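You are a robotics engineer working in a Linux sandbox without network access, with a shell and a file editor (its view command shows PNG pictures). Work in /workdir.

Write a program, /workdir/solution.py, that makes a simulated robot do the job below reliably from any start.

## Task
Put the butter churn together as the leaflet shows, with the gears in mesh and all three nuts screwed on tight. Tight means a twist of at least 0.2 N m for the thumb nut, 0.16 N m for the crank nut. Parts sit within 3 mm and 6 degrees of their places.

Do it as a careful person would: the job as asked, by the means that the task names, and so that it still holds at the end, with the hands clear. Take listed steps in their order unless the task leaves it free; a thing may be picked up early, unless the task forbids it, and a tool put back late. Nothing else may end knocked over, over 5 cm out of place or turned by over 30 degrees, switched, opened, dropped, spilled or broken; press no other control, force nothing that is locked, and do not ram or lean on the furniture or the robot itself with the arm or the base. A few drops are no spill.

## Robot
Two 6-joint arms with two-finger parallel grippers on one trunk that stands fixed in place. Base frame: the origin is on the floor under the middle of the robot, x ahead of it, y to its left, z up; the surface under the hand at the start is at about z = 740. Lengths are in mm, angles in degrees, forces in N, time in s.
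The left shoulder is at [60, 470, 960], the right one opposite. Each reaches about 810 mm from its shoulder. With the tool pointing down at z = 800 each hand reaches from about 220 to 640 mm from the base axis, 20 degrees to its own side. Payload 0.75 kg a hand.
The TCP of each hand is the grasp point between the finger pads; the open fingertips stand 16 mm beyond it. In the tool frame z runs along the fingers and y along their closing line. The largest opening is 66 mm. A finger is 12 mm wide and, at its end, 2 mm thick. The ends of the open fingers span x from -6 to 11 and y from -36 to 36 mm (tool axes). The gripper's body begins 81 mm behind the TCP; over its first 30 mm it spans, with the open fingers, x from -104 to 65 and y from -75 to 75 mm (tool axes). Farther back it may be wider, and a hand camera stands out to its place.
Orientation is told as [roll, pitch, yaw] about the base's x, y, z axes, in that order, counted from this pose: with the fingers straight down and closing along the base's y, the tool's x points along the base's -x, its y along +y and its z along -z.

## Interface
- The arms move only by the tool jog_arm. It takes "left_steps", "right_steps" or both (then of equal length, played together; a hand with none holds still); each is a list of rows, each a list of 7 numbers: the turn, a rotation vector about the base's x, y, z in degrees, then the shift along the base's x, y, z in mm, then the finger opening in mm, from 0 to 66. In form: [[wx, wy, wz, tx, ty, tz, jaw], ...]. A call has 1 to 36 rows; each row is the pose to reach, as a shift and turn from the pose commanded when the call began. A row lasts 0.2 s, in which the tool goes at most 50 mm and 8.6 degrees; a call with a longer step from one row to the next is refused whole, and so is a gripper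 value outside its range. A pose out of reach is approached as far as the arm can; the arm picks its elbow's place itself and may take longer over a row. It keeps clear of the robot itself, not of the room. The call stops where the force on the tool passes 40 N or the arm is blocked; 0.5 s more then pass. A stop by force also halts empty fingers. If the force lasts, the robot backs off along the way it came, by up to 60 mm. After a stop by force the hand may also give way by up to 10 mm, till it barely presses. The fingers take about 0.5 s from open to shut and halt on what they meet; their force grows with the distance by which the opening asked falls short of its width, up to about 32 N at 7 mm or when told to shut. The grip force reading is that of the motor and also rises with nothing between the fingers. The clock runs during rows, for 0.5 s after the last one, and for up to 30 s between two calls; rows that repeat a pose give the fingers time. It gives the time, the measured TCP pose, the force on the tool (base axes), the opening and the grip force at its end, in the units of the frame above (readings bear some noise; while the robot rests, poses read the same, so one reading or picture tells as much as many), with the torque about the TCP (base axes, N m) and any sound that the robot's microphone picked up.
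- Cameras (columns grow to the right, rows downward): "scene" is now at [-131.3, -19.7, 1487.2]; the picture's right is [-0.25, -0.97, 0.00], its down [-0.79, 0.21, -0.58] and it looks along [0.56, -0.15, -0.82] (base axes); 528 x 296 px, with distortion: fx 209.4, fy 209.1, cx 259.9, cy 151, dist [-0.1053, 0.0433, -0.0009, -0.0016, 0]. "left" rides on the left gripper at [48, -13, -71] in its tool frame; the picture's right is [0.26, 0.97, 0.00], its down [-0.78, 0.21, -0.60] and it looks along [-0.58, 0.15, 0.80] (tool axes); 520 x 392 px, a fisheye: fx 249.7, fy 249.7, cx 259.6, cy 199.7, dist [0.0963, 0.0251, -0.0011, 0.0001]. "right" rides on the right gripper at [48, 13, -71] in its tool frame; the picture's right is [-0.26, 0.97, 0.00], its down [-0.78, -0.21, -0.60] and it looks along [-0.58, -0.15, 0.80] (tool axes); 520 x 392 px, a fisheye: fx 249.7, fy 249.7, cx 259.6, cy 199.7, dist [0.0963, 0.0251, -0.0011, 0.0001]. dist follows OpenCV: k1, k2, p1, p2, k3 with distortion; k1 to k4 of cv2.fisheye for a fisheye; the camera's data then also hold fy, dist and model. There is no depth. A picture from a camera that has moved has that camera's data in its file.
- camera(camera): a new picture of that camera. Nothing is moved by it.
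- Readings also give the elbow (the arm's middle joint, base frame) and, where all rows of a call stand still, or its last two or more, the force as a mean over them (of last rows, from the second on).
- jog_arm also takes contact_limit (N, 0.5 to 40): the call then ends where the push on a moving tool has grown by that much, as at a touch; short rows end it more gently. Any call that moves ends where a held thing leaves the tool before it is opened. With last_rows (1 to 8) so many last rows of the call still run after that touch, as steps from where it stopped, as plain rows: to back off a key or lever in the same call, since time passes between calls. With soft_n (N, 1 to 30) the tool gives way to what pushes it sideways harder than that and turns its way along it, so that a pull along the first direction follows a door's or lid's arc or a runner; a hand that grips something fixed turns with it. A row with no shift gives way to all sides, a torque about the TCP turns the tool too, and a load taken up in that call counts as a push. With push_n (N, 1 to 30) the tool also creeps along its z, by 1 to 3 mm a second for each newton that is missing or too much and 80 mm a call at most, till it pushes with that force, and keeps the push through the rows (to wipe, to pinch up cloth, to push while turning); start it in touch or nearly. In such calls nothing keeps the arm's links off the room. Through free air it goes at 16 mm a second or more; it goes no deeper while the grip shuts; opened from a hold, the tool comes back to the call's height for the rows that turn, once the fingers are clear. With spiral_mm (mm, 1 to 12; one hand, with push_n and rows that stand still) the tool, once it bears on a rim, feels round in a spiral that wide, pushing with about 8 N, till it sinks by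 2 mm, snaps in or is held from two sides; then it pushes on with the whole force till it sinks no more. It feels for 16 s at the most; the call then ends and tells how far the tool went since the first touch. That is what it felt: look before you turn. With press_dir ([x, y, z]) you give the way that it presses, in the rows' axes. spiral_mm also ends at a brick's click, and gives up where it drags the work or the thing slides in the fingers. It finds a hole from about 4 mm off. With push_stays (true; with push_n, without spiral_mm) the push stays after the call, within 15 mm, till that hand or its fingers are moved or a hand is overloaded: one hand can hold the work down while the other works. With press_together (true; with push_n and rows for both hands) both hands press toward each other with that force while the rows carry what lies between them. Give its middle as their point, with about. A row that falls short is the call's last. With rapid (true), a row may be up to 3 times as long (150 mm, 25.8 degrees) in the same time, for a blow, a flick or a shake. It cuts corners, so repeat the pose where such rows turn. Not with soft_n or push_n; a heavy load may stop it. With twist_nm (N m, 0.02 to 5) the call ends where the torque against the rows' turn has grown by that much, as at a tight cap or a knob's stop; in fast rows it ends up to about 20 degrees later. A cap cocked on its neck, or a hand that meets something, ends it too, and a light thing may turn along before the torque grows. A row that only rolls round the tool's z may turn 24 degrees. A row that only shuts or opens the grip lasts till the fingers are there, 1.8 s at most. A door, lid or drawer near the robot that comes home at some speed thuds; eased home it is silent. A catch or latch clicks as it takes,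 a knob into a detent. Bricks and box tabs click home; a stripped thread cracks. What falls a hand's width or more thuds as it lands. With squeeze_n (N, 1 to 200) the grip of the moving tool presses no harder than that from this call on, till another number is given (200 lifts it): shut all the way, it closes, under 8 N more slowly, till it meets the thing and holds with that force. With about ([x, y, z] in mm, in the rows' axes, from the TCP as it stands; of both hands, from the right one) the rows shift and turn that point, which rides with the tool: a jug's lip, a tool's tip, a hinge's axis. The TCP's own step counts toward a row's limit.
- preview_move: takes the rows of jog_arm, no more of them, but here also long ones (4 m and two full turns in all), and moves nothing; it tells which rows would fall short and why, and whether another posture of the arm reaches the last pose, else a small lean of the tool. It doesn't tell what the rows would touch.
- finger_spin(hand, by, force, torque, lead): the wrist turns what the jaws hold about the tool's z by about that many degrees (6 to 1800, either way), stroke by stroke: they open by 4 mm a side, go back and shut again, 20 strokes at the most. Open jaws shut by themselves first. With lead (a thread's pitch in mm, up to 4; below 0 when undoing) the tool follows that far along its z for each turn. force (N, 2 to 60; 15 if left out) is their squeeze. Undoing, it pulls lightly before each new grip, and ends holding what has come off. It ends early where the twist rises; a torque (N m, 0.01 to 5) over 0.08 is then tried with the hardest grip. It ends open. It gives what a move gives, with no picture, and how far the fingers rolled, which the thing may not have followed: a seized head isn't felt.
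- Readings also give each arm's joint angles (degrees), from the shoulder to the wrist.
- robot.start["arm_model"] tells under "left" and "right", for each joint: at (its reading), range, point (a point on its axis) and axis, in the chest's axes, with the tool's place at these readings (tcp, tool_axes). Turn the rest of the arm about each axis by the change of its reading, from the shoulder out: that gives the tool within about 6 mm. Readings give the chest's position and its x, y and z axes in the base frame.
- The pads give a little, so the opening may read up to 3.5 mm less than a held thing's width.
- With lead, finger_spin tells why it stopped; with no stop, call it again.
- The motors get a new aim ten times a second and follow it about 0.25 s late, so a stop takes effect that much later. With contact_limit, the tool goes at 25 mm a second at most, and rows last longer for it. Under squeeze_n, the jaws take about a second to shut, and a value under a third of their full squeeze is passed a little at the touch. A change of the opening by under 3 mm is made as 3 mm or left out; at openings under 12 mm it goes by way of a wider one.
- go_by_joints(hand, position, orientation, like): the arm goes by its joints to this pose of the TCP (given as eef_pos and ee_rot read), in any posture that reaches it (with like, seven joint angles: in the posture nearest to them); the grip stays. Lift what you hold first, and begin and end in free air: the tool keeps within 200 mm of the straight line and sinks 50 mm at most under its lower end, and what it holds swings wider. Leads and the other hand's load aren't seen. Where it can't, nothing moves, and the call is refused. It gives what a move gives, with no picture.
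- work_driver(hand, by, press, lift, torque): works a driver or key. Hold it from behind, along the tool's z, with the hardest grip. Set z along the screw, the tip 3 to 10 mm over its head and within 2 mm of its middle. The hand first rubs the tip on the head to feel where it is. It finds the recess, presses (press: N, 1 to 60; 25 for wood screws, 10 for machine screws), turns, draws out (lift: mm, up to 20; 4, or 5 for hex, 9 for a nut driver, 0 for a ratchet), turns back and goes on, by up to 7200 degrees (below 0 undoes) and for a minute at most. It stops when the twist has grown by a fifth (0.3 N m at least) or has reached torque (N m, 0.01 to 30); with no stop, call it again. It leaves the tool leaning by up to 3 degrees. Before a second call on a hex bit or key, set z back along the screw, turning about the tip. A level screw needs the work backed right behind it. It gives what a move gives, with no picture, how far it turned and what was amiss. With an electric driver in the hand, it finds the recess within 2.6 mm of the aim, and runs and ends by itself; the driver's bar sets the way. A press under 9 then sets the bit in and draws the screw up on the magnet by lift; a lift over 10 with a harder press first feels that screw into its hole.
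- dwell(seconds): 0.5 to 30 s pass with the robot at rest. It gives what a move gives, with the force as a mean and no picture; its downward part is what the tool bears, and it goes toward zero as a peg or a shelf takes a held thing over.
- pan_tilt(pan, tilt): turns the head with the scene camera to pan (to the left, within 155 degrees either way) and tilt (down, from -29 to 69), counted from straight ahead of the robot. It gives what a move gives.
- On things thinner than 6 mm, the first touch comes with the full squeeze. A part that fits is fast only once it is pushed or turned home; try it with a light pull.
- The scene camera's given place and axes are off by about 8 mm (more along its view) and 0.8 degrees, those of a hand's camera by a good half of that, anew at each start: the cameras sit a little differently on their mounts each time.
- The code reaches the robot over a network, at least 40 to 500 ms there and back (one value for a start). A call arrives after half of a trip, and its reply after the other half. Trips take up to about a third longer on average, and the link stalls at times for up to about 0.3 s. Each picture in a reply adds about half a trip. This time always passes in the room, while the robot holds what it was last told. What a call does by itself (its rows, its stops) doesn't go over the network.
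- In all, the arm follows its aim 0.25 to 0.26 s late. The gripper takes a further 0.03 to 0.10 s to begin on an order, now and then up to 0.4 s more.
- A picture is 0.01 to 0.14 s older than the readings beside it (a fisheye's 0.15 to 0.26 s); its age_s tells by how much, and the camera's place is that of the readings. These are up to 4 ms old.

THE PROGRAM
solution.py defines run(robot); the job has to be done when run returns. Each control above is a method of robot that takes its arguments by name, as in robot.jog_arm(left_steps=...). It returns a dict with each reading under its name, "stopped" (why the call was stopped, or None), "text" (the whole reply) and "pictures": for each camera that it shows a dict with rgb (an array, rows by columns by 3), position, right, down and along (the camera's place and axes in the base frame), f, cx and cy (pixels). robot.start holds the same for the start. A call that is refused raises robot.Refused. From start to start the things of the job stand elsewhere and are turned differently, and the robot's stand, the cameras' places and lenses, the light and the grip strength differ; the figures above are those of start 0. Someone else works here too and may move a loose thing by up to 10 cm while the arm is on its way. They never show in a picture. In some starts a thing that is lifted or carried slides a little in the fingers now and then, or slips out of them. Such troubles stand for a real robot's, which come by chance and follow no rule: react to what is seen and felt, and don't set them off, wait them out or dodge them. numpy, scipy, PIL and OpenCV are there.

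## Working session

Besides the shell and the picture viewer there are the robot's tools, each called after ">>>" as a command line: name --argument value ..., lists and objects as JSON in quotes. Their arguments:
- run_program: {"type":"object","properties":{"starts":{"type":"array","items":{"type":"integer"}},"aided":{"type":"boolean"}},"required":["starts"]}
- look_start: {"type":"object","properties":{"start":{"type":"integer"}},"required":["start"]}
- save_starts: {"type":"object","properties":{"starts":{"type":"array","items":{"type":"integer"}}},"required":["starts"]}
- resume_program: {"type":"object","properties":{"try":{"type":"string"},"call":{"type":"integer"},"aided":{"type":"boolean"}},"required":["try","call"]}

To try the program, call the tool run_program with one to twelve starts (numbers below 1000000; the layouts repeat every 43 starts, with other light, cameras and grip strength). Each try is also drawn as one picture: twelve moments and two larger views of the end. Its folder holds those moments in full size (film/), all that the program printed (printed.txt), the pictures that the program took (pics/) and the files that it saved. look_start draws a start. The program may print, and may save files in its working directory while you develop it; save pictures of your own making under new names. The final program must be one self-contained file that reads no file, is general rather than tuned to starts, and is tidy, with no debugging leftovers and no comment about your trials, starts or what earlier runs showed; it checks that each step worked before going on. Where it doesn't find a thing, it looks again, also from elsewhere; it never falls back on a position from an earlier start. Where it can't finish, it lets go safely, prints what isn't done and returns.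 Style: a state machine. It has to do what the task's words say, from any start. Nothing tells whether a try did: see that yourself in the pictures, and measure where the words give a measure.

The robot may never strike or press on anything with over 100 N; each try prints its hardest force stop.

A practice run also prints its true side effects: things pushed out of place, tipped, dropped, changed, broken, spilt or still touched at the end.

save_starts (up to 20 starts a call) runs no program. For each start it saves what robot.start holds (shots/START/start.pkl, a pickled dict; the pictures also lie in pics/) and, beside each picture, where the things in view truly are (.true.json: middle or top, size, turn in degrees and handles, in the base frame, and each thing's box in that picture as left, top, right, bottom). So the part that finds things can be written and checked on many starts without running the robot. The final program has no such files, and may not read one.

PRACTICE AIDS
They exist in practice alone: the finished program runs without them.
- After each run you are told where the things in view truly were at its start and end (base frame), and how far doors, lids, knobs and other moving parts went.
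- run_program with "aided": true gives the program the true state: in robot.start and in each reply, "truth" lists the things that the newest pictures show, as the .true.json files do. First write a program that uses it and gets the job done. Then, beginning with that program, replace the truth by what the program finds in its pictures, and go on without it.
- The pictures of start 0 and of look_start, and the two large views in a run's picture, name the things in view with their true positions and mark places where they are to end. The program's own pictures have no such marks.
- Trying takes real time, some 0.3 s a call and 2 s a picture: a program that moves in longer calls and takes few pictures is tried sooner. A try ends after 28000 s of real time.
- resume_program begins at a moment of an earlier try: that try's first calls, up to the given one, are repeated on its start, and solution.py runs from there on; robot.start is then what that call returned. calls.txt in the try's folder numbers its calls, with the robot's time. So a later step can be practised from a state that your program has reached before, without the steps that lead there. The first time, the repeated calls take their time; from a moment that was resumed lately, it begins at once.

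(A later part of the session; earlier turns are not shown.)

```bash
cd /workdir; cat src/p6_hand.py
```

```text
# ---------------------------------------------------------------- a hand at work

CLEAR = 10.0
BACK_OFF = 70.0
LIFT = 40.0
SEATED = 3.0
STROKE = 158.0
FINGERTIP = 16.2
PAD_MIDDLE = 3.0

Grasp = namedtuple('Grasp', 'cost thing grip tool')


def grasp_pose(thing, grip, yaw, lean):
    """The tool's pose in the axes of the thing that it pinches."""
    axes = turn((0, 0, yaw)) @ turn((0, -lean, 0)) @ DOWN
    slant = np.radians(abs(lean))
    point = np.r_[grip.at, grip.tip + (FINGERTIP - grip.pinch[2]) * np.cos(slant) + 5.5 * np.sin(slant)]
    return pose(turn((0, 0, yaw * thing.round)) @ point - axes @ grip.pinch, axes)


def variants(grip):
    """A grip, and its stand-ins for cramped places, each with what it costs to fall back on it."""
    yield 0, grip
    yield 1, grip._replace(opening=grip.width + 10)
    if grip.high:
        yield 3, grip._replace(tip=grip.high, opening=grip.width + 10)


class Hand(Arm):
    """An arm that knows the bench and handles its things."""

    def __init__(self, robot, side, bench):
        super().__init__(robot, side)
        self.bench, self.sign = bench, np.sign(self.chain.shoulder[1])
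        self.idle_twists, self.bad_spots = [-0.13], []

    # -- getting about

    def room(self, T, opening, without=None):
        """The hand's room from all things, and from the table but for the fingers' ends."""
        points, margins = hand_skin(round(opening))
        points = apply(T, points)
        return min((points[:, 2] - margins)[margins > 5].min() - TABLE, self.bench.gap(points, margins, without))

    def load_room(self, T):
        """The load's room, even if it slides down."""
        if self.cargo is None:
            return np.inf
        points = apply(raised(T @ self.cargo.held, -self.cargo.leeway), self.cargo.skin)
        return min(points[:, 2].min() - TABLE, self.bench.gap(points))

    def within_reach(self, T):
        """The pose, drawn toward the shoulder if need be."""
        out = self.chain.wrist(T) - self.chain.shoulder
        excess = norm(out[:2]) - np.sqrt(max(REACH ** 2 - out[2] ** 2, 0))
        return shifted(T, -max(excess, 0) * unit(out * (1, 1, 0)))

    def cleared(self, T):
        """The pose, raised till the hand and its load are well clear of all things."""
        for height in range(0, 300, 6):
            U = self.within_reach(raised(T, height))
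            if min(self.room(U, max(self.jaw, self.opening)), self.load_room(U)) >= CLEAR:
                break
        return U

    def go(self, goal):
        """Goes to a pose, over whatever is in the way."""
        if not self.sure:
            self.anchor()
        way = self.way(goal)
        lifts = maximum_filter1d([(self.cleared(T) - T)[2, 3] for T in way], 5)
        lifts = np.minimum(np.maximum.accumulate(lifts), np.maximum.accumulate(lifts[::-1])[::-1])
        path = [self.within_reach(raised(T, lift)) for T, lift in zip(way, lifts)]
        if lifts[0] > 0:
            self.travel(path[0], 20)
        self.follow([self.pose, *path[1:]], 35 if self.cargo is None else 25)
        if lifts[-1] > 0:
            self.travel(goal, 15)

    def park(self):
        place = np.array([330, self.sign * 380, 1010.0])
        if norm(self.pose[:3, 3] - place) > 25:
            self.jaw = OPEN
            self.go(pose(place, self.axes(place, 0, -self.sign * 20)))
        self.sure = False

    def view(self, place, distance, lean=0, roll=0, gauge=False):
        """A picture with this place in the part of it that the fingers leave free."""
        offset = np.array([48, 0, -71]) + distance * np.array([-0.31, 0, 0.95])
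        for lean in range(lean, 46):
            axes = self.axes(place, lean, roll)
            T = pose(place - axes @ offset, axes)
            if self.stretch(T) < REACH - 8:
                break
        self.jaw = OPEN
        self.go(self.cleared(T))
        return self.snap(gauge)

    def strain(self, poses, grip, without=None, roll=0.0):
        """How awkward it is to shut or open at the first pose and pass the others; infinite if it can't be done."""
        if max(map(self.stretch, poses)) > REACH - 2:
            return np.inf
        openings = (grip.width + 2, (grip.width + grip.opening) / 2)
        shutting = min(self.room(poses[0], opening, without) for opening in openings)
        if shutting < -2:
            return np.inf
        room = min(shutting + 4, *(self.room(T, grip.opening, without) for T in poses))
        joints = self.joints_for(poses[0])
        trunk = min(self.trunk_room(self.chain.forward(joints)[0] @ inv(poses[0]) @ T) for T in poses)
        low, high = self.chain.limits.T
        if room < -2 or trunk < -4 or joints[4] < 15 or (joints < low + 8).any() or (joints > high - 8).any():
            return np.inf
        points = apply(poses[0], hand_skin(round(grip.opening))[0])
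        beyond = (points[:, 0] - 0.58 * (points[:, 2] - TABLE)).max() - 645
        wrist = abs(joints[5] - roll) / 60 + max(35 - joints[4], 0) / 10 + max(abs(joints[3]) - 90, 0) / 10
        return wrist + 0.8 * max(6 - room, 0) + np.clip(beyond / 15, 0, 2) + max(24 - trunk, 0) / 8

    # -- taking

    def ways_to(self, thing, grip):
        """The leans and yaws, in the thing's axes, at which the tool may take it, each with what it costs.

        A long thing that lies has to cross the pads, or it swings out of them.
        """
        if fallen(thing.pose):
            upward = bearing(thing.pose[2, :3])
            if headlong(thing.pose):
                leans, skews = range(120, 152, 4), range(0, 360, 15)
            else:
                leans, skews = range(12 if thing.squat else 56, 140, 4), (0, 15, -15)
            return [(abs(lean - grip.lean) / 5, side * lean, upward + 90 * (1 + side) + skew)
                    for lean in leans for side in (1, -1) for skew in skews]
        heading = bearing(thing.pose[:3, 3] - self.chain.shoulder) - yaw_of(thing.pose)
        on_axis = not any(grip.pinch[:2])
        return [((abs(lean) - grip.lean) / 10 + 3 * (on_axis and lean != 0) + 5 * (not 0 <= lean < 45), lean, yaw)
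                for lean in (*range(grip.lean, 58, 3), *range(-27, -49, -3))
                for yaw in grip.yaws or heading + np.arange(-165, 166, 15)]

    def best_grasp(self, thing, usual):
        """The least awkward grasp, unlike those that failed at this place; its tool is None if there is none."""
        best = Grasp(np.inf, thing, usual, None)
        for (extra, grip), (cost, lean, yaw) in itertools.product(variants(usual), self.ways_to(thing, usual)):
            cost += extra
            if cost < best.cost:
                tool = grasp_pose(thing, grip, yaw, lean)
                T = thing.pose @ tool
                cost += 2 * sum(abs(U[:3, 1] @ T[:3, 1]) > 0.75 for U in thing.missed_at(thing.pose))
                cost += self.strain([T, backed(T, BACK_OFF / 2), backed(T, BACK_OFF), raised(T, LIFT)], grip, thing)
                best = min(best, Grasp(cost, thing, grip, tool), key=lambda grasp: grasp.cost)
        return best

    def reach_for(self, grasp):
        """Brings the open fingers around a thing, looking twice on the way."""
        thing, self.jaw = grasp.thing, grasp.grip.opening
        self.go(backed(thing.pose @ grasp.tool, BACK_OFF))
        for doubt, sway, distance, pace in ((RESTING, 1, 28, 20), (KNOWN, 0.1, 5, 10)):
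            fit = self.bench.measure_loose(self.snap(), thing, thing.pose, doubt, sway)
            swung = tilt_of(inv(thing.pose) @ fit.seen) > 25
            thing.pose = fit.seen if fit.good else thing.pose
            if swung or not fit.good:
                thing.sure = False
                raise Trouble(f'the {thing.name} is not where it was')
            self.travel(backed(thing.pose @ grasp.tool, distance), pace)
        self.settle(thing.pose @ grasp.tool, grasp.grip.pinch, (0.7, 0.8, 1.1))

    def clasp(self, name, width, leeway=2.8):
        if abs(self.grip(0) - width) > leeway:
            raise Trouble(f'the fingers closed to {self.opening:.0f} mm, not on the {name}')

    def pick_up(self, grasp):
        """Takes a part and lifts it. Fingers that stop too wide have caught on something, and shut again higher up."""
        part, grip = grasp.thing, grasp.grip
        self.reach_for(grasp)
        if self.grip(0) > grip.width + 2.8 and not fallen(part.pose):
            self.grip(grip.opening)
            self.settle(raised(part.pose @ grasp.tool, 2.5), grip.pinch, (1, 0.8, 1.5))
        self.clasp(part.name, grip.width, grip.width / 2 if fallen(part.pose) else 2.8)
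        held = inv(self.pose) @ part.pose
        part.held = part.grasped = shifted(held, (0, -apply(held @ grasp.tool, part.grip.pinch)[1], 0))
        self.cargo, part.score = part, 0.0
        self.travel(raised(self.pose, LIFT), 12)
        self.check_hold(self.snap(), first=True)

    def check_hold(self, picture, first=False):
        """Sees how the load lies in the fingers. It may have slid or swung; a lifted nut can only slide down."""
        part = self.cargo

        def measure(drop, slack):
            held = shifted(part.grasped, -drop * part.grasped[:3, 2])
            lever = carry_over(inv(held))
            play = (1.5 * slack, 1, 1.5 * slack, 1.5, 2.5 * (1 if part.thread else slack), 2.5)
            if part.thread and not first:
                play = (0.3, 0.3, slack, 0.3, 0.3, 0.3)
            doubt = lever @ spread(*play, about=part.grip.pinch) @ lever.T
            return self.bench.measure(picture, part, picture.tool @ held, doubt, VIEW_DOUBT / 100, first)

        fit, slid = measure(0, 1), False
        if not 0 < 0.9 * part.score < fit.score:
            for other in (measure(drop, 3) for drop in np.arange(0, part.leeway, 7)):
                margin = (1.0 if slid else 1.08) * np.sqrt(max(fit.count / max(other.count, 1), 1))
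                if other.score > margin * fit.score and part.could_hang(inv(picture.tool) @ other.seen):
                    fit, slid = other, True
        if fit.score > 0.55 * part.score:
            part.held, part.score = inv(picture.tool) @ fit.seen, fit.score
            part.grasped = part.held if slid or first else part.grasped
        part.pose = picture.tool @ part.held

    def release(self, opening):
        """Lets go and draws the fingers back."""
        if self.cargo is not None:
            self.cargo.pose, self.cargo.held, self.cargo = self.pose @ self.cargo.held, None, None
        self.relax()
        self.grip(opening)
        self.travel(self.within_reach(backed(self.pose, 55)), 15)

    # -- putting down

    def holding(self, T):
        """The tool's pose that holds the load at T."""
        return T @ inv(self.cargo.held)

    def gap_to(self, T):
        """The shift and turn that would bring the load to T."""
        return self.miss(self.holding(T), self.cargo.held[:3, 3])

    def lie_on(self, spot, yaw, tilt):
        """The load's pose on a spot of the table, tipped toward the side that lets the hand stand steeper."""
        part = self.cargo
        axes = turn((0, 0, yaw)) @ turn(tilt * unit(np.cross(UP, part.held[2, :3]) + 1e-9))
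        points = part.skin @ axes.T
        return pose((*(spot - points[:, :2].mean(0) * (tilt > 60)), self.bench.floor(spot) - points[:, 2].min()), axes)

    def free_spot(self, taker, lane):
        """A pose for the load, upright if that can be, with room around it and within the taker's easy reach."""
        part, bench, best = self.cargo, self.bench, (18.0, None)
        now = self.pose[:2, 3]
        tilts = [(0, 0), (1, 8), (2, 16), (3.5, 22)] + [(4, 33), (4.5, 44), (5.5, 54)] * part.squat
        tilts += [(9 + step, rest + 8 * step) for rest in part.rests[:1] for step in range(3)]
        spots = sorted(np.mgrid[240:500:20, -380:390:20].reshape(2, -1).T, key=lambda spot: norm(spot - now))
        for spot, (extra, tilt), yaw in itertools.product(spots, tilts, range(0, 360, 30)):
            cost = extra + norm(spot - now) / 100 + 3 * sum(norm(spot - bad) < 60 for bad in self.bad_spots)
            if cost < best[0]:
                T = self.lie_on(spot, yaw, tilt)
                cost += 2 * abs(T[:2, 2] @ unit(spot - taker.chain.shoulder[:2])) * (tilt > 60)
                above = pose(T[:3, 3] + (part.grip.tip + 90) * UP, taker.axes(T[:3, 3], part.grip.lean))
                if (cost < best[0] and taker.stretch(above) < REACH - 25 and bench.gap(apply(T, part.skin)) > 25
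                        and not bench.hinders(part, T, lane, 12)):
                    cost += self.strain([self.holding(raised(T, height)) for height in (0, LIFT)], part.grip)
                    best = min(best, (cost, T), key=lambda choice: choice[0])
        if best[1] is None:
            raise Trouble(f'there is no room to put the {part.name} down')
        return best[1]

    def set_down(self, T):
        """Lowers the load till it goes no farther, and lets go."""
        part = self.cargo
        self.bad_spots.append(T[:2, 3])
        self.go(self.holding(raised(T, 25)))
        self.check_hold(self.snap())
        self.travel(self.holding(raised(T, 6)), 10)
        self.bad_spots.pop()
        for _ in range(4):
            before = self.gap_to(T)[2]
            self.dip((0, 0, min(before, 0) - 3), part.held[:3, 3])
            if self.gap_to(T)[2] < before + 1:
                break
        self.release(max(part.grip.opening, self.opening + 16))
        if tilt_of(T) < 60:
            part.pose = self.bench.rested(part, upright(*part.pose[:3, 3], yaw_of(part.pose)))

    # -- putting on

    def see_churn(self, picture, guide):
        """Updates the churn's place by one of its parts, if that shows. A glimpse of the frame only refines it."""
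        guide = self.bench.named[guide]
        expected = upright(*guide.pose[:2, 3], TABLE + guide.place[2], yaw_of(guide.pose))
        for doubt in (KNOWN, RESTING):
            fit = self.bench.measure(picture, guide, expected, doubt)
            if guide is self.bench.frame and fit.share < 0.3:
                fit = self.bench.measure(picture, guide, expected, STEADY)
            if fit.good:
                self.bench.move_churn(fit.seen @ inv(guide.local))
                return True
        return False

    def watch(self):
        picture = self.snap()
        self.check_hold(picture)
        return self.see_churn(picture, self.cargo.seat.guide)

    def best_seat(self):
        """The load's pose in the frame that this hand reaches most easily, or None if it is held badly for that."""
        part = self.cargo
        lean = tilt_of(pose(axes=DOWN) @ part.held)
        if part.thread and (lean > 4.5 or norm(part.held[:2, 3]) > 2.0) or part.seat.period and lean > 45:
            return None
        seats, heights = self.bench.seats(part), (0, part.seat.entry + 30)
        strains = [self.strain([self.holding(raised(self.bench.frame.pose @ seat, height)) for height in heights],
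                               part.grip, roll=-110 if part.thread else 0) for seat in seats]
        return seats[np.argmin(strains)] if min(strains) < np.inf else None

    def hover(self, seat):
        """Brings the load to just above its seat; where it hides the churn, the camera looks from the side."""
        part, frame = self.cargo, self.bench.frame

        def above(height):
            return self.holding(raised(frame.pose @ seat, part.seat.entry + height))

        door = shifted(above(-part.seat.entry), frame.pose[:3, :3] @ part.seat.door) if part.seat.door else above(24)
        for aside in (0, 100, -100):
            self.go(self.cleared(self.within_reach(door @ pose((0, aside, 0)))))
            if self.watch():
                break
        else:
            frame.sure = False
            raise Trouble('the churn is not where it was')
        if aside:
            self.go(self.cleared(door))
        top = above(20 if part.seat.door else (self.pose - above(0))[2, 3])
        self.travel(top, 15)
        self.settle(top, part.held[:3, 3], (1.5, 3, 1.5), 3)
        self.watch()
        self.travel(above(10), 15)
        self.settle(above(6), part.held[:3, 3], (1.2, 2.5, 1.2), 4)
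        self.watch()

    def feel_about(self, seat, attempt):
        """Lifts the load off what it has met, and comes down a little to one side."""
        if attempt % 3 == 0:
            self.watch()
        gap = self.gap_to(self.bench.frame.pose @ seat)
        aside = turn((0, 0, 137.5 * attempt)) @ (0.7 * np.sqrt(max(attempt - 2, 0)), 0, 0)
        period = self.cargo.seat.period
        twist = gap[5] + (0, 0, 3, -3, 6, -6)[attempt % 6] * (0.2 if period == 360 else 1) if period else 0
        self.peck(0.8 * (gap[:3] + aside) * (1, 1, 0), self.cargo.held[:3, 3], -twist * self.chain.sense)

    def lower(self, seat):
        """Feels the load onto what it goes on, and down till it sits."""
        part, attempts = self.cargo, 0
        aim = height = -self.gap_to(self.bench.frame.pose @ seat)[2]
        while height > SEATED or (height < aim + 1.5 and height > -SEATED):
            gap = self.gap_to(self.bench.frame.pose @ seat)
            if height > aim + 3.5:
                if part.seat.entry > 15 and height < min(SEATED + attempts / 2, 5.5):
                    break
                if attempts == 18:
                    raise Trouble(f'the {part.name} stays {height:.0f} mm above its seat')
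                self.feel_about(seat, attempts)
                attempts += 1
            elif 14 < height < part.seat.entry - 2:
                aim = max(height - 14, 6)
                centre = self.gap_to(self.bench.frame.pose @ pose(part.place, seat[:3, :3]))[:2]
                self.slide(shifted(self.pose, np.r_[0.5 * (centre - np.clip(centre, -1.5, 1.5)), aim - height]))
            else:
                aim = min(max(height - 12, -4), part.seat.entry - 6, height - 3)
                self.dip(np.r_[gap[:2] * (height > part.seat.entry), aim - height], part.held[:3, 3])
            height = -self.gap_to(self.bench.frame.pose @ seat)[2]

    # -- screwing

    def start_thread(self, seat):
        """Stands the nut on its stud and gives it a first turn, in which it has to stay there."""
        nut = self.cargo

        def off_stud():
            self.watch()
            return self.gap_to(raised(self.bench.frame.pose @ seat, nut.seat.entry))[:3]

        self.dip(self.gap_to(raised(self.bench.frame.pose @ seat, nut.seat.entry - 5))[:3], nut.held[:3, 3])
        for attempt in range(7):
            gap = off_stud()
            if norm(gap[:2]) < 1.2 + 0.1 * attempt and abs(gap[2]) < SEATED:
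                break
            self.peck(0.8 * gap * (1, 1, 0), nut.held[:3, 3])
        if norm(gap[:2]) > 3.5 or abs(gap[2]) > 2 * SEATED or tilt_of(self.pose @ pose(axes=DOWN)) > 8:
            raise Trouble(f'the {nut.name} does not stand straight on its stud')
        before, angle = self.pose, self.joints[5]
        stopped = self.roll(STROKE - angle, 12, twist_nm=0.15)['stopped']
        nut.turned = self.joints[5] - angle
        drawn_down = (before - self.pose)[2, 3] > 0.45 * PITCH * nut.turned / 360
        if stopped or norm(off_stud()[:2]) > (3.2 if drawn_down else 1.8):
            self.roll(-nut.turned, 16)
            raise Trouble(f'the thread of the {nut.name} did not take')
        self.bench.mount(nut, self.pose @ nut.held)
        nut.held, self.cargo = None, None

    def around(self, nut, height=0.0):
        """The tool's pose, rolled as it is now, that pinches a nut on its stud."""
        height += nut.still_to_go + nut.grip.tip + 1 + FINGERTIP
        return nut.pose @ upright(0, 0, height, yaw_of(inv(nut.pose) @ self.pose @ pose(axes=DOWN))) @ pose(axes=DOWN)

    def check_around(self, nut, leeway):
        if norm(self.miss(self.around(nut), nut.grip.pinch)[:2]) > leeway:
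            raise Trouble(f'the fingers do not stay around the {nut.name}')

    def regrip(self, nut, firmly=False):
        """Opens, rolls back well above the bridge and shuts again; a firm grip has the nut in the pads' middle."""
        self.relax()
        self.grip(nut.grip.opening - 4)
        self.settle(self.around(nut, 4), nut.grip.pinch, (2, 2.5, 3))
        self.check_around(nut, 5)
        self.roll(-STROKE - self.joints[5], 23)
        self.check_around(nut, 10)
        self.settle(self.around(nut) @ pose((-PAD_MIDDLE * firmly, 0, 2 * firmly)), nut.grip.pinch, (1, 1.5, 1.5))
        self.clasp(nut.name, nut.grip.width)

    def run_down(self, nut):
        """Turns a nut stroke by stroke till it is nearly down, and notes the twist that the wrist reads meanwhile."""
        while nut.turned < nut.thread.turn - 60:
            if self.joints[5] > STROKE - 25 or self.jaw > 0:
                self.regrip(nut)
            angle = self.joints[5]
            self.roll(min(STROKE - 12 - angle, nut.thread.turn - 50 - nut.turned), 16, twist_nm=0.15)
            nut.turned += self.joints[5] - angle
            if self.reply['stopped']:
                break
            self.idle_twists.append(self.twist)

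    def wrench(self, nut):
        """Turns on in small steps till the nut is tight or the fingers slide on it; gives the greatest twist."""
        self.regrip(nut, firmly=True)
        most, borne = 0.0, 0
        while (most < nut.thread.twist and borne < 70 and self.joints[5] < STROKE - 12
               and self.opening > nut.grip.width - 2):
            step = 2.5 if most > 0.1 else 6
            self.roll(step, axis=PAD_MIDDLE)
            most = max(most, np.median(self.idle_twists) - self.twist)
            borne += step * (most > 0.1)
            nut.turned += step
        return most

    def tighten(self, nut):
        for _ in range(3):
            self.run_down(nut)
            twist = self.wrench(nut)
            if twist > nut.thread.needed + 0.02:
                break
        self.release(nut.grip.opening - 4)
        if twist < nut.thread.needed:
            raise Trouble(f'the {nut.name} is not tight yet')
```

```bash
cd /workdir; cat src/p7_job.py; cat dev/t_job.py
```

```text
# ---------------------------------------------------------------- the job

PATIENCE = 6
FRAME_VIEWS = [(317, 0, 0, 5.0), (283, 30, 0, 2.0), (254, 5, 55, 1.5), (254, 5, -55, 1.5)]
SURVEYS = [[(300, 160, 20), (540, 160, -20), (500, 280, -40), (380, 340, -40)],
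           [(460, 40, 0), (300, 220, 40), (560, 430, 40), (300, 460, 0)]]


class Job:
    """The state machine: each state is a method that gives the next one."""

    def __init__(self, robot):
        self.robot, self.bench = robot, Bench()
        self.hands = {side: Hand(robot, side, self.bench) for side in ('left', 'right')}
        self.hand, self.part = None, None
        self.sightings, self.marks = [], []
        self.surveys, self.setbacks = 0, Counter()

    def run(self):
        state = self.start
        while state is not None:
            try:
                state = state()
            except (Trouble, self.robot.Refused, ValueError, cv2.error) as trouble:
                print(f'{state.__name__}: {trouble}')
                self.setbacks[self.part] += 1
                if state == self.give_up:
                    state = self.let_go
                elif state == self.let_go:
                    state = self.report
                else:
                    state = self.recover if self.setbacks[self.part] <= PATIENCE else self.give_up

    def park(self, but=None):
        for hand in self.hands.values():
            if hand.side != but:
                hand.park()

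    def use(self, side):
        """Makes one hand the working one, with the other out of its way."""
        self.park(but=side)
        self.hand = self.hands[side]
        return self.hand

    def drawn_in(self):
        frame = self.bench.frame
        return apart(frame.pose, self.bench.lane()[-1]) < 25 or any(part.local is not None for part in self.bench.parts)

    def frame_from_above(self):
        """The frame's pose as the head's camera shows it."""
        frame = self.bench.frame
        for pan, tilt in ((0, 48), (25, 55), (-25, 55)):
            self.robot.pan_tilt(pan=pan, tilt=tilt)
            picture = Picture(self.robot.camera(camera='scene')['pictures']['scene'])
            picture.camera = picture.told
            spots = self.bench.table_spots(picture, 7.0, 1200)
            spots = spots[np.abs(spots[:, 1] - 12 * pan) < 300]
            for merit, T in sweep(picture, frame.shape, green, spots, [upright(0, 0, 0, yaw) for yaw in frame.yaws], 1):
                if merit > 0.45:
                    return T
        raise Trouble('the frame is not to be seen')

    def study_frame(self, hand, sightings, marks):
        """Looks at the frame from several sides, and after each picture works out the arms' errors anew."""
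        frame, count = self.bench.frame, 0
        for distance, lean, roll, _ in FRAME_VIEWS:
            picture = hand.view(apply(frame.pose, (0, 0, 50)), distance, lean, roll, gauge=True)
            doubt = FRAME_VIEWS[count][3]
            fit = self.bench.measure(picture, frame, frame.pose, spread(8, 8, 0.3, 0.2, 0.2, 5),
                                     spread(*[3 * doubt] * 3, *[doubt] * 3), twins=not sightings)
            if fit.support > 0.5:
                count += 1
                sightings.append((hand, picture.joints, fit, len(marks) - 1))
                marks[-1][2] = yaw_of(fit.seen)
                marks[:] = calibrate(list(self.hands.values()), sightings, marks)
                self.bench.move_churn(upright(*marks[-1][:2], TABLE, marks[-1][2]))
        return count

    def move_together(self, goals):
        count = int(max(apart(hand.pose, goal) for hand, goal in goals.items()) / 10) + 2
        aims = {hand: [hand.aim(*row) for row in zip(*hand.course([hand.pose, goal], eased(count)))]
                for hand, goal in goals.items()}
        reply = self.robot.jog_arm(**{hand.side + '_steps': hand.rows_for(rows) for hand, rows in aims.items()})
        for hand, rows in aims.items():
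            hand.account(reply, rows[-1])
        if reply['stopped']:
            raise Trouble(f'the frame does not come along: {reply["stopped"]}')

    def behold(self, part, height=0.0):
        """Makes sure by sight that a part is on the churn, so high above its seat."""
        hand, bench = self.use(part.side), self.bench
        for roll in (None, 40, -40):
            picture = hand.snap() if roll is None else hand.view(apply(part.pose, part.shape.heart), 170, roll=roll)
            hand.see_churn(picture, part.seat.guide)
            fit = bench.measure(picture, part, raised(part.pose, height), spread(2, 2, 3, 1.5, 1.5, 3))
            error = apply(inv(bench.frame.pose), fit.seen[:3, 3]) - part.place
            if fit.good and norm(error[:2]) < 5 and -6 < error[2] - height < part.seat.proud:
                return bench.mount(part, fit.seen)
        part.local, part.pose, part.sure = None, fit.seen, fit.good
        part.misses.append((part.pose, part.pose))
        raise Trouble(f'the {part.name} does not sit in its place')

    # -- states

    def start(self):
        self.park()
        return self.choose

    def choose(self):
        """Picks the next thing to do. Parts that lie in the frame's way are moved before it is drawn in."""
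        bench = self.bench
        self.part = next((part for part in bench.parts if not part.done), None)
        if self.part is None:
            return self.finish
        if not bench.frame.sure:
            return self.locate
        if not self.surveys or self.part.pose is None:
            return self.survey
        if not self.drawn_in():
            lane = bench.lane()
            self.part = next((part for part in bench.loose()
                              if part.pose is not None and bench.hinders(part, part.pose, lane)), None)
            return self.draw_in if self.part is None else self.find
        if self.part.local is not None:
            return self.resume if self.part.thread else self.inspect
        return self.aim

    def locate(self):
        """Finds the frame, and by it the arms' own errors."""
        self.park()
        first = self.frame_from_above()
        self.bench.move_churn(first)
        sightings, marks = list(self.sightings), [*self.marks, np.r_[first[:2, 3], yaw_of(first)]]
        counts = []
        for hand in self.hands.values():
            counts.append(self.study_frame(hand, sightings, marks))
            hand.park()
        if min(counts) < 2 or apart(self.frame_from_above(), first) > 15:
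            calibrate(list(self.hands.values()), self.sightings, self.marks)
            raise Trouble('the frame was not seen in one place throughout')
        self.sightings, self.marks = sightings, marks
        self.bench.frame.sure, self.bench.middle = True, marks[0][1]
        return self.choose

    def survey(self):
        """Looks over the whole table for the loose parts and the trays, with the hands turned differently each time."""
        loose, twist = self.bench.loose(), (0, 25, -25)[self.surveys % 3]
        for part in loose:
            part.sure = False
        pictures, things = [], [*self.bench.trays, *loose]
        for places, perhaps_upset, least in zip(SURVEYS, ((), loose), (1.0, 0.85)):
            for hand in self.hands.values():
                self.use(hand.side)
                for x, y, roll in places:
                    place = (x, self.bench.middle + hand.sign * y, TABLE)
                    pictures.append(self.bench.blank_churn(hand.view(place, 330, roll=hand.sign * roll + twist)))
            self.bench.discover(pictures, things, perhaps_upset, least)
            if all(thing.sure for thing in things):
                break
        self.surveys += 1
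        for part in loose:
            part.pose = part.pose if part.sure else None
        if self.part.pose is None:
            raise Trouble(f'the {self.part.name} is not to be seen')
        return self.choose

    def draw_in(self):
        """Slides the frame by its posts to where both hands reach it from above. The hands toe in, to stay apart."""
        frame, lane = self.bench.frame, self.bench.lane()
        posts = sorted((POST, POST * (1, -1)), key=lambda post: -apply(frame.pose, (*post, 0))[1])
        for hand, post in zip(self.hands.values(), posts):
            yaws = [-hand.sign * toe_in - yaw_of(frame.pose) for toe_in in (32, 40)]
            grasp = hand.best_grasp(frame, Grip(post, 88, POST_TOP, 46, 11.0, 26, yaws))
            if grasp.tool is None:
                raise Trouble(f'the {hand.side} hand cannot reach the frame')
            hand.reach_for(grasp)
        frame.sure = False
        for hand in self.hands.values():
            hand.clasp('post', 11.0)
        start = upright(*frame.pose[:2, 3], TABLE, yaw_of(frame.pose))
        holds = {hand: inv(start) @ hand.pose for hand in self.hands.values()}
        for T in lane:
            self.move_together({hand: shifted(T, (-6, 0, 0)) @ hold for hand, hold in holds.items()})
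            self.bench.move_churn(T)
        for hand in self.hands.values():
            hand.grip(46)
        for hand in self.hands.values():
            hand.release(46)
        return self.choose

    def aim(self):
        """Sees, with an empty hand, just how the things sit that the next part has to fit."""
        bench, part, seat = self.bench, self.part, self.part.seat
        hand = self.use(part.side)
        picture = hand.view(apply(bench.frame.pose, (*part.place[:2], STUD_TOP)), 140)
        if not hand.see_churn(picture, 'frame') and not hand.see_churn(picture, seat.guide):
            bench.frame.sure = False
            raise Trouble('the churn is not where it was')
        for name in dict.fromkeys([seat.guide, seat.on] + ['small gear'] * (part.name == 'large gear')):
            if name != 'frame':
                bench.remount(picture, bench.named[name], seat.guide)
        if part.thread and seat.on == 'bridge':
            bench.find_stud(picture, part)
        return self.find

    def find(self):
        """Looks at the part and its neighbours from above, and round about if it is gone."""
        part = self.part
        hand = self.use(part.side)
        place = apply(part.pose, part.shape.heart)
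        for distance, roll in ((250, 0), (330, 50), (330, -50)):
            self.bench.review(self.bench.blank_churn(hand.view(place, distance, roll=roll)), part)
            if part.sure:
                return self.pick
        part.pose = None
        raise Trouble(f'the {part.name} is gone from its place')

    def pick(self):
        """Takes the part with its own hand, or with the other one to bring it nearer."""
        part = self.part
        for side in sorted(self.hands, key=lambda side: side != part.side):
            grasp = self.hands[side].best_grasp(part, part.best_grip)
            if grasp.tool is not None:
                part.misses.append((part.pose, part.pose @ grasp.tool))
                self.use(side).pick_up(grasp)
                part.misses.pop()
                return self.put_on if self.drawn_in() else self.set_aside
        part.misses.append((part.pose, part.pose))
        raise Trouble(f'no hand can take the {part.name} where it is')

    def set_aside(self):
        """Puts the part down where it is in nobody's way and easy to take."""
        self.hand.set_down(self.hand.free_spot(self.hands[self.part.side], self.bench.lane()))
        return self.choose

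    def put_on(self):
        """Puts the part on the churn; one that is held badly for that is set down and taken anew."""
        hand, part = self.hand, self.part
        seat = hand.best_seat() if hand.side == part.side else None
        if seat is None:
            self.setbacks[part] += 0.5
            return self.set_aside
        hand.hover(seat)
        if part.thread:
            hand.start_thread(seat)
            return self.screw
        hand.lower(seat)
        hand.release(part.grip.opening - 2)
        self.bench.mount(part, part.pose)
        return self.inspect

    def resume(self):
        """Brings the fingers back around a nut that is on its stud."""
        hand, nut = self.use(self.part.side), self.part
        if not hand.see_churn(hand.view(apply(nut.pose, nut.shape.heart), 140), nut.seat.guide):
            self.bench.frame.sure = False
            raise Trouble('the churn is not where it was')
        self.behold(nut, nut.still_to_go)
        hand.jaw = nut.grip.opening - 4
        hand.go(hand.around(nut, 30))
        hand.travel(hand.around(nut, 3), 10)
        return self.screw

    def screw(self):
        """Runs the nut down its thread and tightens it."""
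        self.hand.tighten(self.part)
        return self.inspect

    def inspect(self):
        """Checks that the part sits in its place."""
        self.behold(self.part)
        self.part.done = True
        return self.choose

    def recover(self):
        """Gets both hands into free air after a setback. A held part is tried again and taken anew by turns."""
        for hand in self.hands.values():
            hand.sure = False
            if hand.dropped:
                part, hand.cargo = hand.cargo, None
                below = apply(hand.pose, part.held[:3, 3])[:2]
                part.pose, part.held, part.sure = upright(*below, self.bench.floor(below)), None, False
            if hand.cargo is None and hand.jaw == 0:
                hand.release(min(hand.opening + 20, OPEN))
            clear = hand.cleared(raised(hand.pose, 10))
            hand.slide(clear)
        if self.hand is not None and self.hand.cargo is not None:
            try_again = self.bench.frame.sure and self.drawn_in() and self.setbacks[self.part] % 2
            return self.put_on if try_again else self.set_aside
        return self.choose

    def give_up(self):
        """Puts down what is held."""
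        if self.hand is not None and self.hand.cargo is not None and not self.hand.dropped:
            self.hand.slide(self.hand.cleared(self.hand.pose))
            self.set_aside()
        return self.let_go

    def let_go(self):
        """Opens the hands that are still shut."""
        for hand in self.hands.values():
            if hand.jaw == 0:
                hand.release(min(hand.opening + 20, OPEN))
        return self.finish()

    def finish(self):
        self.park()
        return self.report

    def report(self):
        missing = [part.name for part in self.bench.parts if not part.done]
        print('Not in place: ' + ', '.join(missing) + '.' if missing else 'The churn is put together.')


def run(robot):
    Job(robot).run()
from t_lie import *
exec(open('hooks2.py').read().split('def patch')[0]) if 'def load_state' not in open('hooks.py').read() else None
class FakeRobot:
    Refused=RuntimeError
    def __init__(s,L): s.start=L['start']
def load_job(run,n,state=None):
    L=load_log(run); st=[x for x in L['states'] if x[0]<=n and (state is None or x[1]==state)][-1]
    job=Job(FakeRobot(L)); load_state(job,st[3]); return job,L
```

```bash
cd /workdir; cat src/p4_arm.py
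```

```text
# ---------------------------------------------------------------- arms

JOINTS = [0, 1, 3, 4, 5, 6]
FINE = [1, 3, 4]
PLAY = np.array([0.22, 0.6, 0.5, 0.15, 0.18, 0.35])
DROOP = np.array([0.0, 0.00127, 0.0015, 0.0, 0.0, 0.0])
USUAL_LOAD = np.array([0, 800, 350, 0, 0, 0])
REACH = 588.0
OPEN = 66.0
BULGES = np.array([(0, 0, -10), (0, 0, -86), (-82, 0, -107), (0, 0, -173)])
BULGE_RADII = np.array([60, 92, 54, 71])
TRUNK_FRONT, TRUNK_TOP = 169.0, 812.0


class Trouble(Exception):
    """A step did not work."""


def eased(count):
    """Shares of a way, row by row, that begin and end gently."""
    shares = np.arange(1, count + 1) / count
    return shares - 0.2 * np.sin(2 * np.pi * shares) / (2 * np.pi)


class Chain:
    """An arm's kinematics."""

    def __init__(self, model, chest):
        self.rest = np.array(model['at'])[JOINTS]
        self.limits = np.array(model['range'])[JOINTS]
        self.points = np.array(model['point'])[JOINTS] + chest
        self.axes = unit(np.array(model['axis'])[JOINTS])
        tool_axes = Rotation.from_matrix(np.array(model['tool_axes']).T).as_matrix()
        self.tool = pose(np.array(model['tcp']) + chest, tool_axes)
        self.shoulder, self.sense = self.points[1], np.sign(self.axes[0, 2])
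        self.hand = norm(self.tool[:3, 3] - self.points[4])

    def forward(self, joints):
        """The tool's pose, and a point and the direction of each joint's axis."""
        T, points, axes = np.eye(4), np.zeros((6, 3)), np.zeros((6, 3))
        for k, angle in enumerate(joints - self.rest):
            points[k], axes[k] = apply(T, self.points[k]), T[:3, :3] @ self.axes[k]
            R = turn(self.axes[k] * angle)
            T = T @ pose(self.points[k] - R @ self.points[k], R)
        return T @ self.tool, points, axes

    def slopes(self, joints, point=(0, 0, 0)):
        """The tool's pose, and how a point of the tool shifts and turns with each joint."""
        T, points, axes = self.forward(joints)
        return T, np.r_[np.radians(np.cross(axes, apply(T, point) - points)).T, axes.T]

    def load(self, joints):
        """The moment of the arm's own weight about each joint, in units of the hand's weight."""
        T, points, axes = self.forward(joints)
        masses = [(1, 0.6, (points[1] + points[2]) / 2), (2, 0.6, points[3]), (5, 1.0, (points[4] + T[:3, 3]) / 2)]
        return sum(-mass * np.cross(axes, place - points)[:, 2] * (np.arange(6) <= link)
                   for link, mass, place in masses)

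    def wrist(self, T):
        return T[:3, 3] - self.hand * T[:3, 2]

    def inverse(self, goal, joints=None):
        """The angles that put the tool at a goal, near these ones or else with the elbow up."""
        if joints is None:
            heading = bearing(self.wrist(goal) - self.shoulder)
            roll = wrap(heading - yaw_of(goal @ pose(axes=DOWN)))
            joints = np.array([self.sense * heading, 30, 80, 0, 60, self.sense * roll])
        for _ in range(30):
            T, J = self.slopes(joints)
            error = np.r_[goal[:3, 3] - T[:3, 3], turn_of(goal[:3, :3] @ T[:3, :3].T)]
            if np.abs(error).max() < 2e-3:
                break
            step = np.linalg.solve(J.T @ J + 1e-5 * np.eye(6), J.T @ error)
            joints = joints + step / max(1, np.abs(step).max() / 20)
        return joints


class Arm:
    """One arm with its camera. Poses are true ones: the readings put right by the calibration."""

    def __init__(self, robot, side):
        self.robot, self.side, start = robot, side, robot.start
        self.chain = Chain(start['arm_model'][side], np.array(start['chest position']))
        self.errors = np.zeros(8)
        self.take(start)
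        self.aimed, self.sure, self.trail, self.jaw = self.joints, False, np.zeros(6), OPEN
        self.told_mount = inv(self.chain.forward(self.joints)[0]) @ Picture(start['pictures'][side]).told
        self.mount, self.mount_support, self.cargo = self.told_mount, 0.0, None

    def take(self, reply):
        self.reply = reply
        place, rotation, joints, self.opening, torque = (
            reply[f'{self.side}_{name}'] for name in ('eef_pos', 'ee_rot', 'joint angles', 'opening', 'ft_torque'))
        axes = Rotation.from_euler('xyz', rotation, degrees=True).as_matrix() @ DOWN
        self.joints = self.chain.inverse(pose(place, axes), np.array(joints)[JOINTS])
        self.twist = float(axes[:, 2] @ torque)

    def bent(self, joints, errors=None):
        """The links' true angles at these readings: each has an offset, and two give under the arm's weight."""
        errors = self.errors if errors is None else errors
        give = np.r_[0, errors[6:], 0, 0, 0] * (self.chain.load(joints) - USUAL_LOAD) / 1000
        return joints + errors[:6] + give

    @property
    def pose(self):
        return self.chain.forward(self.bent(self.joints))[0]

    def joints_for(self, goal, near=None):
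        angles = self.chain.inverse(goal, None if near is None else near + self.errors[:6])
        return 2 * angles - self.errors[:6] - self.bent(angles - self.errors[:6])

    def stretch(self, goal):
        return norm(self.chain.wrist(goal) - self.chain.shoulder)

    @staticmethod
    def trunk_room(read):
        """How far the hand, at a pose as it is read, stays off the zone that the robot keeps free around its trunk."""
        x, _, z = apply(read, BULGES).T
        return (np.hypot(np.maximum(x - TRUNK_FRONT, 0), np.maximum(z - TRUNK_TOP, 0)) - BULGE_RADII).min()

    def axes(self, place, lean=0.0, roll=0.0):
        """Fingers down and leaning away from the shoulder; without roll the camera is on the shoulder's side."""
        heading = bearing(np.asarray(place) - self.chain.shoulder)
        return turn((0, 0, heading)) @ turn((0, -lean, 0)) @ turn((0, 0, roll)) @ DOWN

    # -- motion

    @property
    def slack(self):
        """How far each joint's aim lies beyond the one that would just hold it."""
        return self.aimed - self.aim(self.joints, 0)

    def aim(self, joints, slack):
        """The angles to command, so that the soft joints come to rest at these readings."""
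        return joints - DROOP * self.chain.load(joints) - self.trail + slack

    def rows_for(self, aims):
        origin = self.chain.forward(self.aimed)[0]
        poses = [self.chain.forward(aim)[0] for aim in aims]
        return [np.r_[turn_of(T[:3, :3] @ origin[:3, :3].T), (T - origin)[:3, 3], self.jaw].tolist() for T in poses]

    @staticmethod
    def taken_up(slack, change):
        """The slack that each joint needs to make its change; the shoulder may need more to lift the arm."""
        way = np.sign(change)
        most = PLAY * np.where(way * (0, 1, 0, 0, 0, 0) < 0, 2.5, 1.35)
        return np.where(way == 0, slack, way * np.clip(way * slack, PLAY, most))

    @property
    def dropped(self):
        return self.cargo is not None and self.opening < 0.6 * self.cargo.grip.width

    def account(self, reply, aim):
        """Takes in the reply to a move that ended with this aim, and checks that the load is still held."""
        self.take(reply)
        if 'out of reach' in reply['text'] or 'would meet the robot' in reply['text']:
            reply['stopped'] = reply['stopped'] or 'out of reach'
        self.aimed = self.joints if reply['stopped'] else aim
        self.sure &= not reply['stopped']
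        if self.dropped:
            raise Trouble(f'the {self.cargo.name} slipped out of the {self.side} hand')
        return reply

    def anchor(self):
        """In free air: commands a whole pose, so that the aim is known exactly."""
        aim = self.aim(self.joints, 0)
        T = self.chain.forward(aim)[0]
        angles = Rotation.from_matrix(T[:3, :3] @ DOWN).as_euler('xyz', degrees=True)
        self.sure = True
        reply = self.robot.go_by_joints(hand=self.side, position=T[:3, 3].tolist(), orientation=angles.tolist())
        self.account(reply, aim)

    def way(self, goal):
        """Poses along the straight way to a goal, turning the way round that the last joint allows."""
        start, end = self.pose, self.joints_for(goal)
        swing = goal[:3, :3] @ start[:3, :3].T
        expected = self.chain.sense * (end[0] - self.joints[0] - wrap(end[5]) + self.joints[5])
        yaw = expected + wrap(yaw_of(swing) - expected)
        tilt = turn_of(turn((0, 0, -yaw)) @ swing)
        count = int(max(norm((goal - start)[:3, 3]), 3 * abs(yaw), 3 * norm(tilt)) / 20) + 2
        return [pose(start[:3, 3] + share * (goal - start)[:3, 3],
                     turn((0, 0, share * yaw)) @ turn(share * tilt) @ start[:3, :3])
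                for share in np.linspace(0, 1, count)]

    def course(self, poses, places):
        """Joint readings and slacks at these fractional places along a list of poses."""
        path, slacks, joints, slack = [], [], self.joints, self.slack
        for place in places:
            k = min(int(place), len(poses) - 2)
            before, joints = joints, self.joints_for(between(poses[k], poses[k + 1], place - k), joints)
            way = np.sign(joints - before) * (np.abs(joints - before) > 0.05)
            slack = np.where(way == 0, slack, way * PLAY)
            path.append(joints)
            slacks.append(slack)
        return np.array(path), np.array(slacks)

    def play(self, path, slacks, hold=1):
        aims = [self.aim(joints, slack) for joints, slack in zip(path, slacks)]
        rows = self.rows_for(aims + aims[-1:] * hold)
        reply = self.account(self.robot.jog_arm(**{self.side + '_steps': rows}), aims[-1])
        if reply['stopped']:
            raise Trouble(f'the {self.side} arm was stopped: {reply["stopped"]}')

    def follow(self, poses, pace):
        """Goes along poses through free air, and learns how the joints trail their aims."""
        if max(map(self.stretch, poses[1:])) > max(REACH + 10, self.stretch(poses[0])):
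            raise Trouble(f'the {self.side} hand cannot reach {np.round(poses[-1][:3, 3])}')
        steps = [step_of(inv(A) @ B) for A, B in zip(poses, poses[1:])]
        lengths = np.cumsum([0] + [max(norm(step[:3]), 5 * norm(step[3:]), 1e-3) for step in steps])
        legs = int(lengths[-1] / (27 * pace)) + 1
        for leg in range(legs):
            shares = (leg + eased(int(1.2 * lengths[-1] / legs / pace + 1.5))) / legs
            before = self.joints
            path, slacks = self.course(poses, np.interp(shares * lengths[-1], lengths, np.arange(len(poses))))
            self.play(path, slacks, hold=2)
            slack, moved = self.slack, np.abs(self.joints - before) > 1.5
            self.trail += np.where(moved, 0.5 * (slacks[-1] - slack), np.clip(slack, -1.35 * PLAY, 1.35 * PLAY) - slack)

    def travel(self, goal, pace=25.0):
        self.follow(self.way(goal), pace)

    def slide(self, goal):
        """A short straight move while the tool may be touching something."""
        self.play(*self.course([self.pose, goal], eased(int(norm((goal - self.pose)[:3, 3]) / 5) + 2)))

    def miss(self, goal, point):
        T = self.pose
        return np.r_[apply(goal, point) - apply(T, point), turn_of(goal[:3, :3] @ T[:3, :3].T)]

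    def settle(self, goal, point=(0, 0, 0), within=(0.8, 1.5, 1.2), tries=8):
        """Creeps to a pose till a point of the tool is within (sideways, up or down, degrees) of its place."""
        rested = np.zeros(6, bool)
        for attempt in range(tries):
            error = self.miss(goal, point)
            roll = error[3:] @ self.pose[:3, 2]
            lean = norm(error[3:] - roll * self.pose[:3, 2])
            within = np.multiply(within, 1.15 if attempt > 2 else 1)
            if lean > within[2] * (1 + (attempt > 1)) or norm(error[:2]) > 3 + within[0]:
                change = self.joints_for(goal, self.joints) - self.joints
            elif abs(error[2]) > within[1] or norm(error[:2]) > within[0] or abs(roll) > within[2]:
                change = self.change_for(error[:3], point) + np.r_[np.zeros(5), roll * self.chain.sense]
                change *= (1, abs(error[2]) > within[1], 1, 1, 1, abs(roll) > within[2] / 2)
            else:
                return True
            moving = np.abs(change) > 0.1
            slack = np.where(moving, self.taken_up(self.slack, change), self.slack * rested)
            self.shift(change * moving, slack)
            rested = ~moving
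        return False

    def shift(self, change, slack):
        """A small move of the joints, which ends with this slack."""
        count = int(np.abs(change + slack - self.slack).sum() / 4) + 1
        shares = np.arange(1, count + 1)[:, None] / count
        self.play(self.joints + shares * change, self.slack + shares * (slack - self.slack))

    def relax(self):
        """Stops pressing on whatever the hand touches."""
        self.shift(np.zeros(6), np.zeros(6))

    def change_for(self, shift, point):
        """Changes of the shoulder and wrist joints that shift a point of the tool."""
        change = np.zeros(6)
        change[FINE] = np.linalg.solve(self.chain.slopes(self.bent(self.joints), point)[1][:3, FINE], shift)
        return change

    def dip(self, shift, point):
        """Lowers a point of the tool from the shoulder, steering it with the wrist, which hardly sticks meanwhile."""
        change = self.change_for(shift, point)
        slack = self.taken_up(self.slack, change * (np.abs(change) > 0.1)) * (1, 1, 1, 0.6, 0.2, 1)
        shares = np.linspace(0, 1, 6)[1:, None] ** np.array([1, 1, 1, 0.01, 0.01, 1])
        self.play(self.joints + shares * change, self.slack + shares * (slack - self.slack))

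    def peck(self, shift, point, roll=0.0, lift=3.4):
        """Lifts off from the shoulder, and comes down again with the aim shifted."""
        change = self.change_for(shift, point) + np.r_[np.zeros(5), roll]
        path = [self.joints + share * change - np.r_[0, height * lift, 0, 0, 0, 0]
                for share, height in zip((0, 0, 0.5) + (1,) * 7, (0.5, 1, 1, 1, 1, 0.8, 0.6, 0.4, 0.2, 0))]
        self.play(path, [self.slack] * len(path))

    def roll(self, angle, pace=20.0, axis=0.0, **options):
        """Turns the tool clockwise as seen from behind, about its own axis or one that lies so far along its x."""
        T, count = self.chain.forward(self.aimed)[0], int(np.ceil(abs(angle) / pace))
        angles = np.linspace(0, angle, count + 1)[1:]
        poses = [T @ upright(axis, 0, 0, part) @ pose((-axis, 0, 0)) for part in angles]
        rows = [np.r_[T[:3, 2] * part, (U - T)[:3, 3], self.jaw].tolist() for part, U in zip(angles, poses)]
        aim = self.chain.inverse(poses[-1], self.aimed + np.r_[np.zeros(5), angle * self.chain.sense])
        return self.account(self.robot.jog_arm(**{self.side + '_steps': rows + rows[-1:]}, **options), aim)

    def grip(self, opening):
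        self.jaw = float(np.clip(opening, 0, OPEN))
        self.play([self.joints], [self.slack], hold=2)
        return self.opening

    # -- camera

    def snap(self, gauge=False):
        picture = Picture(self.robot.camera(camera=self.side)['pictures'][self.side])
        if gauge:
            self.gauge_mount(picture)
        picture.mask(finger_shape(round(self.opening, 1)), inv(self.mount))
        picture.joints, picture.tool = self.joints, self.pose
        picture.camera = picture.tool @ self.mount
        return picture

    def gauge_mount(self, picture):
        """Finds how the camera sits on the hand, from the clearest outline of the fingers so far."""
        fingers, told = finger_shape(round(self.opening, 1)), inv(self.told_mount)
        doubt = carry_over(self.told_mount) @ spread(3.5, 3.5, 5, 0.25, 0.25, 0.25) @ carry_over(self.told_mount).T
        for start in (hunt(picture, fingers, None, told, doubt, tries=300)[0], inv(self.mount)):
            fit = Fit(picture, fingers, start, told, doubt, contour=True)
            if fit.support > self.mount_support:
                self.mount, self.mount_support = inv(fit.pose), fit.support


ARM_DOUBT = spread(0.6, 0.6, 0.6, 0.15, 0.15, 0.15)


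def calibrate(arms, sightings, marks):
    """Finds the arms' joint errors and the frame's places that best explain all sightings of the frame.

    A sighting is (arm, joints, fit, index of the frame's place); a mark is (x, y, yaw) of such a place.
    """
    deviation = np.r_[np.tile([3.0] * 6 + [1.0] * 2, len(arms)), np.tile([200.0, 200, 60], len(marks))]
    expected = np.r_[np.zeros(8 * len(arms)), np.ravel(marks)]
    state = np.r_[np.ravel([arm.errors for arm in arms]), np.ravel(marks)]
    for _ in range(6):
        weights, pull = np.diag(deviation ** -2), (expected - state) / deviation ** 2
        for arm, joints, fit, mark in sightings:
            index = np.r_[8 * arms.index(arm) + np.arange(8), 8 * len(arms) + 3 * mark + np.arange(3)]

            def misfit(values):
                camera = arm.chain.forward(arm.bent(joints, values[:8]))[0] @ arm.mount
                return step_of(inv(camera @ fit.pose) @ upright(values[8], values[9], TABLE, values[10]))
            error = misfit(state[index])
            J = np.array([misfit(state[index] + step) - error for step in 0.01 * np.eye(11)]).T / 0.01
            lever = carry_over(inv(fit.pose))
            trust = np.linalg.inv(np.linalg.inv(fit.weights + 1e-4 * np.eye(6)) + lever @ ARM_DOUBT @ lever.T)
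            trust = trust / np.sqrt(1 + error @ trust @ error / 20)
            weights[np.ix_(index, index)] += J.T @ trust @ J
            pull[index] -= J.T @ trust @ error
        state = state + np.linalg.solve(weights, pull)
    for k, arm in enumerate(arms):
        arm.errors = state[8 * k:8 * k + 8]
    return state[8 * len(arms):].reshape(-1, 3)
```

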